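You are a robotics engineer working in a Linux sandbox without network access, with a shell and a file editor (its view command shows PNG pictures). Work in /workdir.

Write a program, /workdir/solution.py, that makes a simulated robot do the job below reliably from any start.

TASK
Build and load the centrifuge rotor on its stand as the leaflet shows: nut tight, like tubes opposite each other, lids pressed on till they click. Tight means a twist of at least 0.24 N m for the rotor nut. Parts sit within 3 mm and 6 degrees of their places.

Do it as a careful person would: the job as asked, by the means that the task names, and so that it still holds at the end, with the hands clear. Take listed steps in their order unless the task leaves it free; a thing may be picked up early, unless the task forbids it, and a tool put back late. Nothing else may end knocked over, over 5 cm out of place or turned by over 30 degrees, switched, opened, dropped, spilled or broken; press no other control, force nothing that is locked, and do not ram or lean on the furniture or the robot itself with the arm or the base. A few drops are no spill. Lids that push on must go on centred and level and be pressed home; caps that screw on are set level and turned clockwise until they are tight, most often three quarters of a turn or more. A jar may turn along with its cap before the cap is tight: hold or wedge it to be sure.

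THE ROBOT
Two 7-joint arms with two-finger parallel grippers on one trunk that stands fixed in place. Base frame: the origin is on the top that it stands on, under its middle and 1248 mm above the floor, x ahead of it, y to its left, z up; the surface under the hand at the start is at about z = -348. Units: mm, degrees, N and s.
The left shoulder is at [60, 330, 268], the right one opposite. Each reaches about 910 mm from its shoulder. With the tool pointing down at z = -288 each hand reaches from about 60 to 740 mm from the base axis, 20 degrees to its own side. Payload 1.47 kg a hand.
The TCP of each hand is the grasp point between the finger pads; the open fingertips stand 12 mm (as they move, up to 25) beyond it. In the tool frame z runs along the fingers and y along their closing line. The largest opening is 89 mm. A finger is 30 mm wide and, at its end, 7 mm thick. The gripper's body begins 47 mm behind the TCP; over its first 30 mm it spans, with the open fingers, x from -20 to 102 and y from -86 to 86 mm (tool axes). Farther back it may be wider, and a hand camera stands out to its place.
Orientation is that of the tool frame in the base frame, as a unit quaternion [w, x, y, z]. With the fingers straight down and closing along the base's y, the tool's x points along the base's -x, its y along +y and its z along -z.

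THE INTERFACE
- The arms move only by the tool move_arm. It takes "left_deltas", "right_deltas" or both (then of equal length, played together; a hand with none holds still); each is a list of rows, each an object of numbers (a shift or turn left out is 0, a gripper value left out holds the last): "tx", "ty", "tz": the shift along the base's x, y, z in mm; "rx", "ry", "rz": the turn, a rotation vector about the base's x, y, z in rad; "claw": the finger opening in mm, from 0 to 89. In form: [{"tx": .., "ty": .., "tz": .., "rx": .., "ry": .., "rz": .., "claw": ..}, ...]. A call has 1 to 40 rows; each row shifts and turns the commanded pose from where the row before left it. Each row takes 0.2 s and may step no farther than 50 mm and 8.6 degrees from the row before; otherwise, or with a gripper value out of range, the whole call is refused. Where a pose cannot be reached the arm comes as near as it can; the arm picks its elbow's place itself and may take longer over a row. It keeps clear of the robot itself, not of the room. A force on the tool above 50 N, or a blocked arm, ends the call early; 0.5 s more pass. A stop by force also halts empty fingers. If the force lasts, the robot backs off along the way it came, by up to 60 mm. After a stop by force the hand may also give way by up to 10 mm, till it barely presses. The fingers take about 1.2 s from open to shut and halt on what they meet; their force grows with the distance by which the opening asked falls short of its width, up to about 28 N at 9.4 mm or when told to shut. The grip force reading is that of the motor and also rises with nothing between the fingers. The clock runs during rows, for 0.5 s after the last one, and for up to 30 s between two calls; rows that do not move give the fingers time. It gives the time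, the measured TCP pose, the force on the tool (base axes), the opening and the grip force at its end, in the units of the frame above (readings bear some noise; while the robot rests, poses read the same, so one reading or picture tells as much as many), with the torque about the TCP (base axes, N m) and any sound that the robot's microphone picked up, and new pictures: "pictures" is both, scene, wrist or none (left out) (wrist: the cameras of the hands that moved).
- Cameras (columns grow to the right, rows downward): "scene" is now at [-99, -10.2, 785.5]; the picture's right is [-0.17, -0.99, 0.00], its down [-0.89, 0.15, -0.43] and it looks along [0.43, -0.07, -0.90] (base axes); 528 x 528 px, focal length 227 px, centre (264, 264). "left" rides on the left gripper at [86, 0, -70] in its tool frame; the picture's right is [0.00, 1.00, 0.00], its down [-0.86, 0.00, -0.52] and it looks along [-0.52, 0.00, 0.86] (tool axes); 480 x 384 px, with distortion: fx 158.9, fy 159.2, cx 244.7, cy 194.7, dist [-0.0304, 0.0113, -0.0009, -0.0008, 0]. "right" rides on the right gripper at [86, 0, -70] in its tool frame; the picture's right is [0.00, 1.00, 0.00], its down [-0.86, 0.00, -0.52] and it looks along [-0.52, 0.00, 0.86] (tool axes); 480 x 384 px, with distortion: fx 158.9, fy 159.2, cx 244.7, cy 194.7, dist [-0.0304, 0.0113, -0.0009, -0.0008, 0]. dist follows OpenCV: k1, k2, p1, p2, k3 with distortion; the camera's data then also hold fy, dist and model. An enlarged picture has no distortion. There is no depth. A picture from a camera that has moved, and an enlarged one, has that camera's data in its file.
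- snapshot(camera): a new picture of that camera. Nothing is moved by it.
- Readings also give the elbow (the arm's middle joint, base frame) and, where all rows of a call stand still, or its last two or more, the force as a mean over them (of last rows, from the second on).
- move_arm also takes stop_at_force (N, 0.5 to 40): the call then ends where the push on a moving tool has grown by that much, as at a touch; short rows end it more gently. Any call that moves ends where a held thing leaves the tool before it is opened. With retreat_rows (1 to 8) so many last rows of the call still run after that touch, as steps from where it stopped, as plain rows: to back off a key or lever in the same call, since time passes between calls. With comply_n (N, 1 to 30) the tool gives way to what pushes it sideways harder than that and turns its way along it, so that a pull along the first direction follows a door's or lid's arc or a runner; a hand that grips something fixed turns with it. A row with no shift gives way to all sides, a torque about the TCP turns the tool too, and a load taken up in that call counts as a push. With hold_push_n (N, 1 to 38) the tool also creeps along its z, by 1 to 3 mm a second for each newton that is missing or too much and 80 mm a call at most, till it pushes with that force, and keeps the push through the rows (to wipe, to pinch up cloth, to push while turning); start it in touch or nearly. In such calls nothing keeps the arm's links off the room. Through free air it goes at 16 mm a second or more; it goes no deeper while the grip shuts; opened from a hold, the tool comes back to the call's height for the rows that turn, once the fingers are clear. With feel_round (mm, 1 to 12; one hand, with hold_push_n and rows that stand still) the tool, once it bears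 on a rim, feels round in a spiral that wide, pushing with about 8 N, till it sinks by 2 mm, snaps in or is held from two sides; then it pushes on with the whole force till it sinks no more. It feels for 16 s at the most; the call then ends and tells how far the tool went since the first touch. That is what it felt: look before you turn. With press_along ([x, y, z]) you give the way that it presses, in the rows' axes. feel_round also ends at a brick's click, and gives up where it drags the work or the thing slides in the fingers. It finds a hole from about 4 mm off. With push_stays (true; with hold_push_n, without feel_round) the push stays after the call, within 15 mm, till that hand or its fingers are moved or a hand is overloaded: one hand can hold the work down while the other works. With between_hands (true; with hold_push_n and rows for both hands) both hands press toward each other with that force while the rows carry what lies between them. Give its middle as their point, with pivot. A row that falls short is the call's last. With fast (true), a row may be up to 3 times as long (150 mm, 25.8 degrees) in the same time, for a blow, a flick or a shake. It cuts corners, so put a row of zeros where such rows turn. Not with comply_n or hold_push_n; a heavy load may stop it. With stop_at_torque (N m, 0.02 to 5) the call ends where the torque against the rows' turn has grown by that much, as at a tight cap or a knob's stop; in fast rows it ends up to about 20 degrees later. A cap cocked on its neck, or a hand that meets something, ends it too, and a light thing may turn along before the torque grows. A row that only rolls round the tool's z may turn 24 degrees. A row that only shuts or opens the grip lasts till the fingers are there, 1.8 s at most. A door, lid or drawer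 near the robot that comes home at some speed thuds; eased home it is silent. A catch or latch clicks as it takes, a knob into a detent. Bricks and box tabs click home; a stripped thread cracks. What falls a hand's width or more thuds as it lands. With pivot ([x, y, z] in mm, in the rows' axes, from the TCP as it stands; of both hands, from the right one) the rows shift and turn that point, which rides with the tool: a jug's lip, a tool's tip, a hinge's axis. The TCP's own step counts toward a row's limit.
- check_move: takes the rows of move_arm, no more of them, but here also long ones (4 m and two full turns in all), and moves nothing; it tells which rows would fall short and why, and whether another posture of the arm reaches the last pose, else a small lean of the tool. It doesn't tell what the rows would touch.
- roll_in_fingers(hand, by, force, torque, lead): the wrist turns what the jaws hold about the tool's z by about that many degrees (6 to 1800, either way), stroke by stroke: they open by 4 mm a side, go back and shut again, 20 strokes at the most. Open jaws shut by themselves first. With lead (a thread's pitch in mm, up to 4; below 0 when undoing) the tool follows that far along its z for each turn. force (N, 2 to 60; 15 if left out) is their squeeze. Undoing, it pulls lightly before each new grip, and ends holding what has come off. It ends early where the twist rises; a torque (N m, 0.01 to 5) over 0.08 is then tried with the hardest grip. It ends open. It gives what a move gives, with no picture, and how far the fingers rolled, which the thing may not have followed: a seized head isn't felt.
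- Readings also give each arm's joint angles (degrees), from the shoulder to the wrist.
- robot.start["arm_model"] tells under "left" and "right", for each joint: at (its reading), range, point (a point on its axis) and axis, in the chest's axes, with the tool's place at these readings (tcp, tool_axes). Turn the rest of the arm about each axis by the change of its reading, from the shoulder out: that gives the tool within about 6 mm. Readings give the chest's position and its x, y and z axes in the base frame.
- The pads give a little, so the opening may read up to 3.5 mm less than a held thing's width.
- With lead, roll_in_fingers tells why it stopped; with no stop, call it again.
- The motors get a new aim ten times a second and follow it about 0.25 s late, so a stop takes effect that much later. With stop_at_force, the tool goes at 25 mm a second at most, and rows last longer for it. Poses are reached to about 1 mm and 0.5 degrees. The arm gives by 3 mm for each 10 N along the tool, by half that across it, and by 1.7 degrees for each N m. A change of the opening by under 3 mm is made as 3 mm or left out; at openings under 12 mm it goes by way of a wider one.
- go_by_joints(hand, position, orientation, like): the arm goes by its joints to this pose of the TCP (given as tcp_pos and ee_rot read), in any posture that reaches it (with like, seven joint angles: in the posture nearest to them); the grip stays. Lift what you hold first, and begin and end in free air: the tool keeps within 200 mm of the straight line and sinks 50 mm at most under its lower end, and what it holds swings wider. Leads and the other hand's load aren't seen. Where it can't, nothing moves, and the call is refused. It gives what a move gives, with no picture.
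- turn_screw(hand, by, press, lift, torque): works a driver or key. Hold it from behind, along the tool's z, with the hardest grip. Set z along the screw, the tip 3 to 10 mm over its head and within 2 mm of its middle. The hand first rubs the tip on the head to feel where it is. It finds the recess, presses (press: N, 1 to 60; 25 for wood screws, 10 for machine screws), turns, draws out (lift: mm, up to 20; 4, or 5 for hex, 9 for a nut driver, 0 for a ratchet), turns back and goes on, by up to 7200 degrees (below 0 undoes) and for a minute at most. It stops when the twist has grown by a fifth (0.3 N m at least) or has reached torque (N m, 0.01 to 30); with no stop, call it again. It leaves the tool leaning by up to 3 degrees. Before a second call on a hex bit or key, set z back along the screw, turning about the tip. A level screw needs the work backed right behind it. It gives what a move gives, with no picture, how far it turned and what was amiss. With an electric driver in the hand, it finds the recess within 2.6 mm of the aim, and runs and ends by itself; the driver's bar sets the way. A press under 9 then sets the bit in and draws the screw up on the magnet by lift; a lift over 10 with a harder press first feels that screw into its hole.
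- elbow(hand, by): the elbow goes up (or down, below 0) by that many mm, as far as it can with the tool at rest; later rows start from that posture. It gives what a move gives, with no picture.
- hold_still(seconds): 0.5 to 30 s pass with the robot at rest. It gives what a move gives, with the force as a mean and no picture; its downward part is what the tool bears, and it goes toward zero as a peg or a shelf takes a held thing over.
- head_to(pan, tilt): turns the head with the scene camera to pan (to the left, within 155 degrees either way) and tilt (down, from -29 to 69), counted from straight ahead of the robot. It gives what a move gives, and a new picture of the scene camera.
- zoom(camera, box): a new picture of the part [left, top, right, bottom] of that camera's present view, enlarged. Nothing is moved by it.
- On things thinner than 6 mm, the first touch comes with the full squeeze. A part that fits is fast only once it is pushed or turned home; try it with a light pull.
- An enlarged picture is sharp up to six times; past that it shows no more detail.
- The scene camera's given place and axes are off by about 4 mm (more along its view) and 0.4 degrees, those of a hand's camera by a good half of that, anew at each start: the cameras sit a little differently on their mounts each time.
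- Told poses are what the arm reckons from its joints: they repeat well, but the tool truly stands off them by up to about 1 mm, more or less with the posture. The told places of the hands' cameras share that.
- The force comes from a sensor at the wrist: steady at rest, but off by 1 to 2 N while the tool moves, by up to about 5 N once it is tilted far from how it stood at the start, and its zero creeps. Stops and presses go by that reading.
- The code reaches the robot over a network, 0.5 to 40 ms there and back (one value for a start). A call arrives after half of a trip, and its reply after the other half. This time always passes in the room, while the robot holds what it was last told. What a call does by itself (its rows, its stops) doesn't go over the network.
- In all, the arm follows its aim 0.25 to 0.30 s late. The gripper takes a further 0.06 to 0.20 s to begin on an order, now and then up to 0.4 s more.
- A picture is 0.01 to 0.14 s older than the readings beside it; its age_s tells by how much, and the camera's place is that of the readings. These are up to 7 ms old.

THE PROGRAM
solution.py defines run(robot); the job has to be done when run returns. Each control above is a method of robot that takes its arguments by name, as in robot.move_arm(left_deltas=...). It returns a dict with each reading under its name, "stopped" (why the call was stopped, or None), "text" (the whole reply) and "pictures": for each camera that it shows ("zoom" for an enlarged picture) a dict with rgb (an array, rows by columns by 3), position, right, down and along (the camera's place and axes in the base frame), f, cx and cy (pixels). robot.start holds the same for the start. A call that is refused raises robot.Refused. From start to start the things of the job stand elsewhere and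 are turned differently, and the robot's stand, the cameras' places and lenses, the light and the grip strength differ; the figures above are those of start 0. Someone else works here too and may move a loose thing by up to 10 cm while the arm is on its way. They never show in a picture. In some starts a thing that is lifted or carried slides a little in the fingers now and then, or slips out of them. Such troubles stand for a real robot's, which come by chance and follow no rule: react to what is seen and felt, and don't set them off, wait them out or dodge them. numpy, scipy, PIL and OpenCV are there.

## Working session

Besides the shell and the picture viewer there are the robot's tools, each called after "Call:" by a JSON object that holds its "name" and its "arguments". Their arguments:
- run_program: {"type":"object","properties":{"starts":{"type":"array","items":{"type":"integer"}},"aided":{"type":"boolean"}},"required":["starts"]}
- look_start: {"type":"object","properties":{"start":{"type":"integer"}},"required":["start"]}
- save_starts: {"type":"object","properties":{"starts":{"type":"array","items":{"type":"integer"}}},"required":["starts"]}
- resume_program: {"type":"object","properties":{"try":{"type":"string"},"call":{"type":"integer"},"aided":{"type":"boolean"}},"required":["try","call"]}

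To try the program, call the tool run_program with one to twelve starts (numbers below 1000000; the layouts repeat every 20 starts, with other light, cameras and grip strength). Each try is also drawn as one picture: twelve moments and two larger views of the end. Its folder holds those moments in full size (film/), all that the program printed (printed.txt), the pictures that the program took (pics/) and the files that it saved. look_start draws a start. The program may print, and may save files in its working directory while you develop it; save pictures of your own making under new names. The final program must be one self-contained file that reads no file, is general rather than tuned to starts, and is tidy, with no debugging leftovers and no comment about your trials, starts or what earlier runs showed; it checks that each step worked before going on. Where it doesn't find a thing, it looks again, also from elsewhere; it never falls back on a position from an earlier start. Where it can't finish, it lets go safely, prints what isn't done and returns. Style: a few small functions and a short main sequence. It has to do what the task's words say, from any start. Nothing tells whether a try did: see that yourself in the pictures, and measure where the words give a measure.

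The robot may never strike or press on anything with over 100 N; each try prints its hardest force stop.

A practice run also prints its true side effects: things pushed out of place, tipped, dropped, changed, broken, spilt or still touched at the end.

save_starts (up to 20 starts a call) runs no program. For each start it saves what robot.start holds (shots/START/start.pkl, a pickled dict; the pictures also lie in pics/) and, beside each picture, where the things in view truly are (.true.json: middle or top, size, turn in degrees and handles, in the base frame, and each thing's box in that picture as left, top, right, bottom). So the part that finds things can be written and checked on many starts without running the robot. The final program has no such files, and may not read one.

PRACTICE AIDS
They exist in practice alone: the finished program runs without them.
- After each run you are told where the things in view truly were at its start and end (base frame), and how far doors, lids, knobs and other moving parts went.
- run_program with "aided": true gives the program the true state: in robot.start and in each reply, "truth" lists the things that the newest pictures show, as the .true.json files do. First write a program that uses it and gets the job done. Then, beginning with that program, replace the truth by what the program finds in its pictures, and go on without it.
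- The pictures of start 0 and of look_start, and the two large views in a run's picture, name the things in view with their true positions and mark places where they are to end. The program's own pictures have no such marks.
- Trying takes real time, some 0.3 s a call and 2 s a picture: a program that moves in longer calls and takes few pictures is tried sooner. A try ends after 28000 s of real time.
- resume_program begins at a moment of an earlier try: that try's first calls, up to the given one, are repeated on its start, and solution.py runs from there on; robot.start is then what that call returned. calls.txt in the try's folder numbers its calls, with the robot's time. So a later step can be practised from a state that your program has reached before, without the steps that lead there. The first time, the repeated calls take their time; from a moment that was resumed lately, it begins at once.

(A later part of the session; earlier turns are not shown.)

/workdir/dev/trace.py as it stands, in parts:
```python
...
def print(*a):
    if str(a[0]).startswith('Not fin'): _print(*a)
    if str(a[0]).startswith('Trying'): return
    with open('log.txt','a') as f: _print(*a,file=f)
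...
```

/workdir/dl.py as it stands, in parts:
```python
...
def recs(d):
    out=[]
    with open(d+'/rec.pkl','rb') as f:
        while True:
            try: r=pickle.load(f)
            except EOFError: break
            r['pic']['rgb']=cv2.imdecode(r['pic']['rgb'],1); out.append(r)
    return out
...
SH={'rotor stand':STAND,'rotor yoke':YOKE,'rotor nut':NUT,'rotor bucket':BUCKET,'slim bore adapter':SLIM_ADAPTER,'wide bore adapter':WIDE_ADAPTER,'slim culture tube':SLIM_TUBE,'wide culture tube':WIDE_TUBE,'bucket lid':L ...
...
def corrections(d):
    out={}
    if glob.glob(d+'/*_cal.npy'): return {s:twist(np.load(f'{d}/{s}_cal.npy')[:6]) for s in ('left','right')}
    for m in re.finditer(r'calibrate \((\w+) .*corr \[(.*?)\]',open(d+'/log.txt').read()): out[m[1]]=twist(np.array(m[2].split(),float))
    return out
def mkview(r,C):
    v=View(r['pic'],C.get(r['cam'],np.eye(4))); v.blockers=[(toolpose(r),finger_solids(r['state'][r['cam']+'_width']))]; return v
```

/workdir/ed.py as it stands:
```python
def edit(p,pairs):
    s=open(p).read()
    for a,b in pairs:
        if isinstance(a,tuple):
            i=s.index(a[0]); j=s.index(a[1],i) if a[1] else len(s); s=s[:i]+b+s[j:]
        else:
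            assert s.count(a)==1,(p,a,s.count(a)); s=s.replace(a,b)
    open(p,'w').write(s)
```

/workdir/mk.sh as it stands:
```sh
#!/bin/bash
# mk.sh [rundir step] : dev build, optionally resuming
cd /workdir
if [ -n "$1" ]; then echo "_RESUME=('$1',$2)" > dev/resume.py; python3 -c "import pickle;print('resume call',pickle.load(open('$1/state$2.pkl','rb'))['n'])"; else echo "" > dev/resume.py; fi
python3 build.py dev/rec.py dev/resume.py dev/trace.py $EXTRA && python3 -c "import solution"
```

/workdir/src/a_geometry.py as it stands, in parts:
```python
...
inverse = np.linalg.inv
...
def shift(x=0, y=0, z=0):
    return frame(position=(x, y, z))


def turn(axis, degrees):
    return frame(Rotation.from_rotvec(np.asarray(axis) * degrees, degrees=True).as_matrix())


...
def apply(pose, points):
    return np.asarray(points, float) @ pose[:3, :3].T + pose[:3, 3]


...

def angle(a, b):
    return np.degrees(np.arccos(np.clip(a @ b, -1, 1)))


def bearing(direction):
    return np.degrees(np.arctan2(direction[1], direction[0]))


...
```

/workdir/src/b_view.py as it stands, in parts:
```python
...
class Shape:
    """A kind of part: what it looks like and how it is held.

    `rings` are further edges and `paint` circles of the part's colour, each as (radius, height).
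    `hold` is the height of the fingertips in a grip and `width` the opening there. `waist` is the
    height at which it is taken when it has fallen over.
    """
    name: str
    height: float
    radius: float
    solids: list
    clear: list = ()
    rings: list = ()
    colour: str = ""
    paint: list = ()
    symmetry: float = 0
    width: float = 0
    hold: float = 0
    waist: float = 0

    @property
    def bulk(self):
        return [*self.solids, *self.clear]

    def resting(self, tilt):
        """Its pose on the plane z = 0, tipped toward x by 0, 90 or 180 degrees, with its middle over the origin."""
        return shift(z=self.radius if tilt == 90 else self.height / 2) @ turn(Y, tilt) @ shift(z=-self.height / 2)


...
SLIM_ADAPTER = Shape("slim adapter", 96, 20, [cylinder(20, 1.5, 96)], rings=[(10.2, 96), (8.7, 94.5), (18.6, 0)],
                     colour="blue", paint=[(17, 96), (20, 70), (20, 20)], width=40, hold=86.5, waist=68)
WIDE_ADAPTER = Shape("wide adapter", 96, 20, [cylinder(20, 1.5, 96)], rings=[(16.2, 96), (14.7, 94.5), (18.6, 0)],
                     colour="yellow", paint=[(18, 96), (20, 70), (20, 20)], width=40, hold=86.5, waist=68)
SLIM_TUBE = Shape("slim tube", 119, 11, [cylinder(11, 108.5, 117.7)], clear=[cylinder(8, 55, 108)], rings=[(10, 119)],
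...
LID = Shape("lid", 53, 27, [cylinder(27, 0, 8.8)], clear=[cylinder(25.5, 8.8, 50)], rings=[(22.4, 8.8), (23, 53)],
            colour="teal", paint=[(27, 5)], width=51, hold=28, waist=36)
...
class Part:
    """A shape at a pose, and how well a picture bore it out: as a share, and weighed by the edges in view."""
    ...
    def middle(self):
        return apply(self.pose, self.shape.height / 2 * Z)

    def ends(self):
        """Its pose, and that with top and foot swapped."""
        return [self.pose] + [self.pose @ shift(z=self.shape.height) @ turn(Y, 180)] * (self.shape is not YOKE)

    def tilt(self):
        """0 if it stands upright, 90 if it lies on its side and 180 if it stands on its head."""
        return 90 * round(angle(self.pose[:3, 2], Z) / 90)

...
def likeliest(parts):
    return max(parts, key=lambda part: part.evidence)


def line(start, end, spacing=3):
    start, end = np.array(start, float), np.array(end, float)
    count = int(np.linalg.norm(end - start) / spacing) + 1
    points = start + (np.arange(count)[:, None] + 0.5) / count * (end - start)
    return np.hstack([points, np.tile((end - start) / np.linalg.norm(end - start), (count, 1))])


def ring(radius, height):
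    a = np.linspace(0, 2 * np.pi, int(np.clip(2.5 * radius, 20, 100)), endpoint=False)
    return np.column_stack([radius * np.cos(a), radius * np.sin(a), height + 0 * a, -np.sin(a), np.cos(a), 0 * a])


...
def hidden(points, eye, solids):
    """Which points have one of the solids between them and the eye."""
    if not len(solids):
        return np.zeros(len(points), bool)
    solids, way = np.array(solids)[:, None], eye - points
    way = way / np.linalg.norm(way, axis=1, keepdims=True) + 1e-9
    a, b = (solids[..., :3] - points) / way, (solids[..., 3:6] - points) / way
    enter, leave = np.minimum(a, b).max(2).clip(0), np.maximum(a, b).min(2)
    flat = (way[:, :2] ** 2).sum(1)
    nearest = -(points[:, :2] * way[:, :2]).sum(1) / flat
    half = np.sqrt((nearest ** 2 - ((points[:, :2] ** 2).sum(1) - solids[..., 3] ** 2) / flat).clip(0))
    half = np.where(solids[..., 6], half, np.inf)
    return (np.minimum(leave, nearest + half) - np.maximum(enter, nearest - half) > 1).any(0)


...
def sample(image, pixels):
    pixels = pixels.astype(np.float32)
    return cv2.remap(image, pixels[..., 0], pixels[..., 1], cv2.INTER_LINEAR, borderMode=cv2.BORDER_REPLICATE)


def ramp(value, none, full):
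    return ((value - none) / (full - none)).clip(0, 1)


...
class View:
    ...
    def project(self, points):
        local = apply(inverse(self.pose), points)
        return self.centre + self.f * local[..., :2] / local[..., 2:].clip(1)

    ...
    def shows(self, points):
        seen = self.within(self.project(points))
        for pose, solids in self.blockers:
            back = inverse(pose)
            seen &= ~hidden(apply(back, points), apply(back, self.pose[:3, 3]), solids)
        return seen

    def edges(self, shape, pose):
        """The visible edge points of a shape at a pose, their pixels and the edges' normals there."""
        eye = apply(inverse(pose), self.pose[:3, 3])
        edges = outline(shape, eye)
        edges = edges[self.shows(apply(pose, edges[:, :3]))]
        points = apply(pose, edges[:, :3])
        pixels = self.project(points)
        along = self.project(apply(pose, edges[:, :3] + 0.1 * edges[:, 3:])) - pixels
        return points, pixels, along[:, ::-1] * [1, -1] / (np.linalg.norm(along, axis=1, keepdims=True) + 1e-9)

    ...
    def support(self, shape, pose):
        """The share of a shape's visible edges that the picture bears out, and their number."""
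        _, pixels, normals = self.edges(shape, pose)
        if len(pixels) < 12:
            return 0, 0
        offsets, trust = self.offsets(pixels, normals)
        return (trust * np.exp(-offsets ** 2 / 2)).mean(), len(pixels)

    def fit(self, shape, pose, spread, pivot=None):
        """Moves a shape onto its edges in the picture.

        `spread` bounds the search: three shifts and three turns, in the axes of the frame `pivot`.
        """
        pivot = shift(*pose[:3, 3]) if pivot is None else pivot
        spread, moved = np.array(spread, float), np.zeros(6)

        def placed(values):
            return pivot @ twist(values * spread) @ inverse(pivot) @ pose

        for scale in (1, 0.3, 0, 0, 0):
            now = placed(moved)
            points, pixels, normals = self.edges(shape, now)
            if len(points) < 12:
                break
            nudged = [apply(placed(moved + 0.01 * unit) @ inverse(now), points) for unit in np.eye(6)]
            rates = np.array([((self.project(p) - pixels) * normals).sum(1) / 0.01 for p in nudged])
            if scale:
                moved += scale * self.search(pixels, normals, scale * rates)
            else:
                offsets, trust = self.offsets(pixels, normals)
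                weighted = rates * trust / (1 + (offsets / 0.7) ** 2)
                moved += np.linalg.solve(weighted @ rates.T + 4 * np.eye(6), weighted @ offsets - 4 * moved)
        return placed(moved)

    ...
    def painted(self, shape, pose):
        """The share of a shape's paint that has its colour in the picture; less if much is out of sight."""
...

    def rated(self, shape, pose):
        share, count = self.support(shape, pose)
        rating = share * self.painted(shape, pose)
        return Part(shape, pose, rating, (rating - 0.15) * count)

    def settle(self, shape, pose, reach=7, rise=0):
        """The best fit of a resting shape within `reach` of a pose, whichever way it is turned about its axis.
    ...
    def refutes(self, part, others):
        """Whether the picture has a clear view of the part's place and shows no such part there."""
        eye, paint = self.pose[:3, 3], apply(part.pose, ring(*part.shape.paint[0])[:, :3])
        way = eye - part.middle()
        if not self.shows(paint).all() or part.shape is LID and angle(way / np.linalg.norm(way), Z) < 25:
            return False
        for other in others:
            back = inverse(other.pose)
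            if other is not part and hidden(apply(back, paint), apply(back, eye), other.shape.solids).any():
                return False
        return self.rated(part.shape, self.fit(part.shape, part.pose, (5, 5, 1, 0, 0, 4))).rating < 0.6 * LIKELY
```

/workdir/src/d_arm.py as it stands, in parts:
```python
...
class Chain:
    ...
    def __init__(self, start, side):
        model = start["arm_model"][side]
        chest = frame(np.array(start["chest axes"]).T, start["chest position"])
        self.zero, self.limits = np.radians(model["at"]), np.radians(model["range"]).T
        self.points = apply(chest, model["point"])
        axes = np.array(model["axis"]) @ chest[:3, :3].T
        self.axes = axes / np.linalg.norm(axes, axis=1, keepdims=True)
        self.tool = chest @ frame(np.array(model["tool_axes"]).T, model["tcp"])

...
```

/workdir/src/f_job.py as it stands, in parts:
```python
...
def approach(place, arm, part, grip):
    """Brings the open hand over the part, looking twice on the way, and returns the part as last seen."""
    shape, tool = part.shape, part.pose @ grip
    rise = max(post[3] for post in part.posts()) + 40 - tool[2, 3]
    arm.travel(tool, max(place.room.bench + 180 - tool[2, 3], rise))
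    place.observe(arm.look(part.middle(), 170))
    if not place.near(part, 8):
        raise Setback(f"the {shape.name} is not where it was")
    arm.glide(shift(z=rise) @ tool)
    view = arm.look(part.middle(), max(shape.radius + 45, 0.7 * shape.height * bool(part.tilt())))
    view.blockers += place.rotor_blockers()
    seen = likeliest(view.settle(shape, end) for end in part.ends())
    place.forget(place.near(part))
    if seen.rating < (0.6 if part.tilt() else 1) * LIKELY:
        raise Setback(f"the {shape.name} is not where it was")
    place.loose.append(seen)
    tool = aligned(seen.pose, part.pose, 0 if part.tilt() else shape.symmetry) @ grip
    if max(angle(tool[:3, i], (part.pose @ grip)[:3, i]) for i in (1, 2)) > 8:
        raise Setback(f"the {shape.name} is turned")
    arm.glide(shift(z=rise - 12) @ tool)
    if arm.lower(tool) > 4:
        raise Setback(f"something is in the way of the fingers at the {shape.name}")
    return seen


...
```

View /workdir/view/m.png

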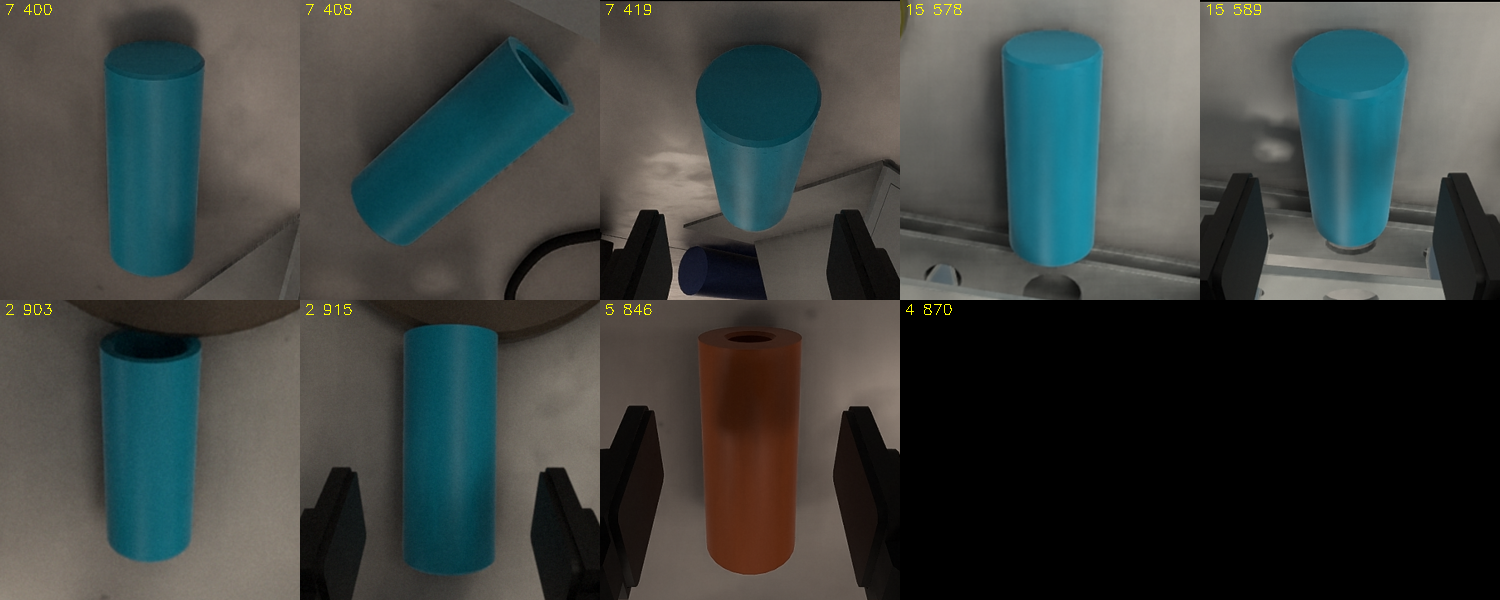

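```bash
cd /workdir && export OMP_NUM_THREADS=1 OPENBLAS_NUM_THREADS=1 && python3 - <<'E'
from ed import edit
edit('src/b_view.py',[
('''    def rated(self, shape, pose):
        share, count = self.support(shape, pose)
        rating = share * self.painted(shape, pose)
        return Part(shape, pose, rating, (rating - 0.15) * count)
''','''    def bore_match(self, shape, pose):
        """From 1 to -1: whether the end that a lying adapter shows has a dark bore just if it is its top."""
        eye = apply(inverse(pose), self.pose[:3, 3])
        end, sign = (shape.height, 1) if eye[2] > shape.height / 2 else (0, -1)
        if not shape.bore or Part(shape, pose).tilt() != 90 or angle(unit(eye - end * Z), sign * Z) > 81:
            return 0
        inner, outer = (apply(pose, ring(radius, end)[:, :3]) for radius in (shape.bore / 2, shape.radius - 2.5))
        ratio = np.divide(*(np.median(sample(self.tone, self.project(points)[None]).sum(2)) for points in (inner, outer)))
        return sign * (2 * ramp(ratio, 0.92, 0.72) - 1) * self.shows(inner).mean()

    def rated(self, shape, pose):
        share, count = self.support(shape, pose)
        rating = share * self.painted(shape, pose)
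        return Part(shape, pose, rating, (rating - 0.15) * count * (1 + self.bore_match(shape, pose) / 2))
'''),
('''    waist: float = 0
''','''    waist: float = 0
    bore: float = 0
'''),
('''colour="blue", paint=[(17, 96), (20, 70), (20, 20)], width=40, hold=86.5, waist=68)''','''colour="blue", paint=[(17, 96), (20, 70), (20, 20)], width=40, hold=86.5, waist=68, bore=8.7)'''),
('''colour="yellow", paint=[(18, 96), (20, 70), (20, 20)], width=40, hold=86.5, waist=68)''','''colour="yellow", paint=[(18, 96), (20, 70), (20, 20)], width=40, hold=86.5, waist=68, bore=14.7)'''),
('''        way = eye - part.middle()
        if not self.shows(paint).all() or part.shape is LID and angle(way / np.linalg.norm(way), Z) < 25:''','''        if not self.shows(paint).all() or part.shape is LID and angle(unit(eye - part.middle()), Z) < 25:'''),
('''np.tile((end - start) / np.linalg.norm(end - start), (count, 1))''','''np.tile(unit(end - start), (count, 1))'''),
('''nudged = [apply(placed(moved + 0.01 * unit) @ inverse(now), points) for unit in np.eye(6)]''','''nudged = [apply(placed(moved + nudge) @ inverse(now), points) for nudge in 0.01 * np.eye(6)]'''),
('''        return points, pixels, along[:, ::-1] * [1, -1] / (np.linalg.norm(along, axis=1, keepdims=True) + 1e-9)''','''        return points, pixels, unit(along[:, ::-1] * [1, -1])'''),
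('''    solids, way = np.array(solids)[:, None], eye - points
    way = way / np.linalg.norm(way, axis=1, keepdims=True) + 1e-9
''','''    solids, way = np.array(solids)[:, None], unit(eye - points) + 1e-9
'''),
])
edit('src/a_geometry.py',[('''def angle(a, b):''','''def unit(vectors):
    return vectors / (np.linalg.norm(vectors, axis=-1, keepdims=True) + 1e-12)


def angle(a, b):''')])
edit('src/d_arm.py',[('''        axes = np.array(model["axis"]) @ chest[:3, :3].T
        self.axes = axes / np.linalg.norm(axes, axis=1, keepdims=True)
''','''        self.axes = unit(np.array(model["axis"]) @ chest[:3, :3].T)
''')])
edit('src/f_job.py',[('''    seen = likeliest(view.settle(shape, end) for end in part.ends())
''','''    seen, *flipped = (view.settle(shape, end) for end in part.ends())
    seen = likeliest([seen, *(other for other in flipped if other.evidence > 1.3 * seen.evidence)])
''')])
E
python3 build.py && cat > t_end.py <<'E'
from dl import *
import sys
for d in sorted(glob.glob(sys.argv[1])):
    R=recs(d); C=corrections(d)
    for r in R:
        if r['tag'] not in ('examine','approach') or not r['truth']: continue
        v=mkview(r,C)
        for t in r['truth']:
            if 'adapter' in t['name'] and 80<t['tilt']<100 and v.f*48/np.linalg.norm(v.pose[:3,3]-t['centre'])>100 and v.shows(np.array([t['centre']],float))[0]:
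                sh=SH[t['name']]
                best=max((v.settle(sh,shift(*t['centre'][:2],t['centre'][2]-20)@turn(Z,y)@sh.resting(90)) for y in range(0,360,15)),key=lambda p:p.rating)
                a,b=(v.settle(sh,e) for e in best.ends())
                if a.evidence<b.evidence: a,b=b,a
                print(d[5:],r['n'],r['tag'],sh.name,t['centre'],'bearing %4.0f'%bearing(a.pose[:3,2]),'ratio %.2f'%(a.evidence/b.evidence),'match %.2f %.2f'%(v.bore_match(sh,a.pose),v.bore_match(sh,b.pose)),'rating %.2f %.2f'%(a.rating,b.rating))
E
python3 t_end.py 'runs/017_*'
```

```text
017_start15 589 approach wide adapter [334.0, 357.0, -328.0] bearing  105 ratio 3.42 match 1.00 -1.00 rating 0.53 0.50
017_start2 915 approach wide adapter [384.0, 57.0, -328.0] bearing  -72 ratio 1.11 match 0.00 0.00 rating 0.58 0.53
017_start2 1022 approach slim adapter [554.0, 239.0, -328.0] bearing   33 ratio 3.63 match 1.00 -1.00 rating 0.68 0.54
017_start3 557 approach wide adapter [615.0, 192.0, -328.0] bearing  -73 ratio 3.37 match 1.00 -1.00 rating 0.51 0.48
017_start3 587 approach wide adapter [424.0, 114.0, -328.0] bearing   90 ratio 4.19 match 1.00 -1.00 rating 0.55 0.43
017_start4 312 examine wide adapter [466.0, 570.0, -328.0] bearing   15 ratio 2.38 match 1.00 -1.00 rating 0.41 0.49
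017_start4 870 approach slim adapter [623.0, 352.0, -328.0] bearing  -39 ratio 3.40 match 1.00 -1.00 rating 0.61 0.54
017_start4 899 approach slim adapter [524.0, 178.0, -328.0] bearing  -60 ratio 3.97 match 1.00 -1.00 rating 0.63 0.47
017_start5 189 approach wide adapter [388.0, 348.0, -328.0] bearing   71 ratio 3.72 match 1.00 -1.00 rating 0.53 0.46
017_start5 221 approach wide adapter [362.0, 307.0, -328.0] bearing    1 ratio 3.92 match 1.00 -1.00 rating 0.75 0.60
017_start5 846 approach slim adapter [685.0, 402.0, -328.0] bearing  -14 ratio 2.71 match 1.00 -1.00 rating 0.55 0.57
017_start7 419 approach wide adapter [244.0, 234.0, -328.0] bearing -135 ratio 3.06 match 1.00 -1.00 rating 0.57 0.57
017_start9 304 approach wide adapter [268.0, 75.0, -328.0] bearing  -87 ratio 4.78 match 1.00 -1.00 rating 0.57 0.40
017_start9 390 examine slim adapter [169.0, 305.0, -324.0] bearing -107 ratio 2.96 match 1.00 -1.00 rating 0.42 0.43
017_start9 401 approach slim adapter [169.0, 305.0, -324.0] bearing   71 ratio 1.13 match 0.00 0.00 rating 0.43 0.46
```

```bash
cd /workdir && export OMP_NUM_THREADS=1 OPENBLAS_NUM_THREADS=1 && ./mk.sh && cat t_sim.py | head -60
```

```text
"""offline: whole motion sequence with a kinematic fake robot"""
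from core import *
import core,pickle,json,time,sys
from t_plan import things
from dl import SH,tpose
np.set_printoptions(suppress=True,precision=0,linewidth=200)
class Fake:
    class Refused(Exception): pass
    def __init__(s,n): s.start=pickle.load(open(f'shots/{n}/start.pkl','rb')); s.st=dict(s.start); s.ch={x:Chain(s.start,x) for x in('left','right')}; s.n=0; s.gap=99
    def put(s,side,pose,q):
        x,y,z,w=Rotation.from_matrix(pose[:3,:3]).as_quat(); s.st.update({side+'_ee_rot':[w,x,y,z],side+'_tcp_pos':pose[:3,3].copy(),side+'_joint angles':np.degrees(q),'stopped':None})
        s.gap=min(s.gap,s.arms[side].clearance(q[None])[0]); return dict(s.st)
    def go_by_joints(s,hand,position,orientation,like):
        s.n+=1; w,x,y,z=orientation; return s.put(hand,frame(Rotation.from_quat([x,y,z,w]).as_matrix(),position),np.radians(like))
    def move_arm(s,**k):
        side='left' if 'left_deltas' in k else 'right'; a=s.arms[side]; P=a.pose.copy(); q=a.joints
        for r in k[side+'_deltas']:
            if 'tx' not in r: continue
            P[:3,3]+=[r['tx'],r['ty'],r['tz']]; P[:3,:3]=Rotation.from_rotvec([r['rx'],r['ry'],r['rz']]).as_matrix()@P[:3,:3]
            (q,),(ok,)=a.chain.solve(P,[q])
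            s.put(side,P if ok else a.chain.forward(q[None])[0][0],q)
        return dict(s.st,stopped=None)
for n in map(int,sys.argv[1:]):
    t0=time.time(); rb=Fake(n); th=[t for t in things(n) if t['name'] in SH]; pl=Workplace.__new__(Workplace); pl.arms=[Arm(rb,x) for x in('left','right')]; rb.arms={a.side:a for a in pl.arms}
    pl.stand=tpose([t for t in th if t['name']=='rotor stand'][0]); b=pl.stand[2,3]
    pl.room=Room(b,512 if n==1 else 187 if n==19 else 137,-1 if n==1 else 1,b+351,[(60,330,55,330),(60,-330,55,330),(0,0,45,900)])
    pl.loose=[Part(SH[t['name']],tpose(t),1) for t in th if t['name']!='rotor stand']; pl.built=[]; pl.rack=[]; pl.tried=[]; pl.note_rack()
    for a in pl.arms: a.room=pl.room; a.stand=pl.stand
    out=[]
    for step in leaflet():
        sh=step.shape
        if not pl.known(sh): pl.built.append(step); continue
        cost,arm,grip,part=min([(*choose_grip(pl,step,p),p) for p in pl.known(sh)],key=lambda c:c[0]); rb.gap=99; n0=rb.n; msg=''
        try:
            pl.use(arm); arm.travel(part.pose@grip,180-grip[2,3]); arm.glide(part.pose@grip); q=np.degrees(arm.joints); arm.held=Part(sh,inverse(grip)); arm.glide(shift(z=70)@arm.pose)
            tools=[arm.stand@step.seat@turn(Z,y)@grip for y in range(0,360,sh.symmetry or 15)]; tool=arm.easiest(tools); arm.travel(tool,HOVER-step.seat[2,3]); arm.glide(tool); arm.glide(shift(z=40)@tool)
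        except Setback as e: msg=str(e)
        arm.held=None; lean=angle(grip[:3,2],-Z)
        if msg or cost>8 or rb.gap<15 or (sh is NUT and lean>1): print(f'  {n} {sh.name} {part.pose[:2,3]} {arm.side} cost {cost:.1f} lean {lean:.0f} gap {rb.gap:.0f} legs {rb.n-n0} {q} {msg}')
        pl.loose.remove(part); pl.built.append(step)
    print(n,'legs',rb.n,'cpu %.0f'%(time.time()-t0))
```

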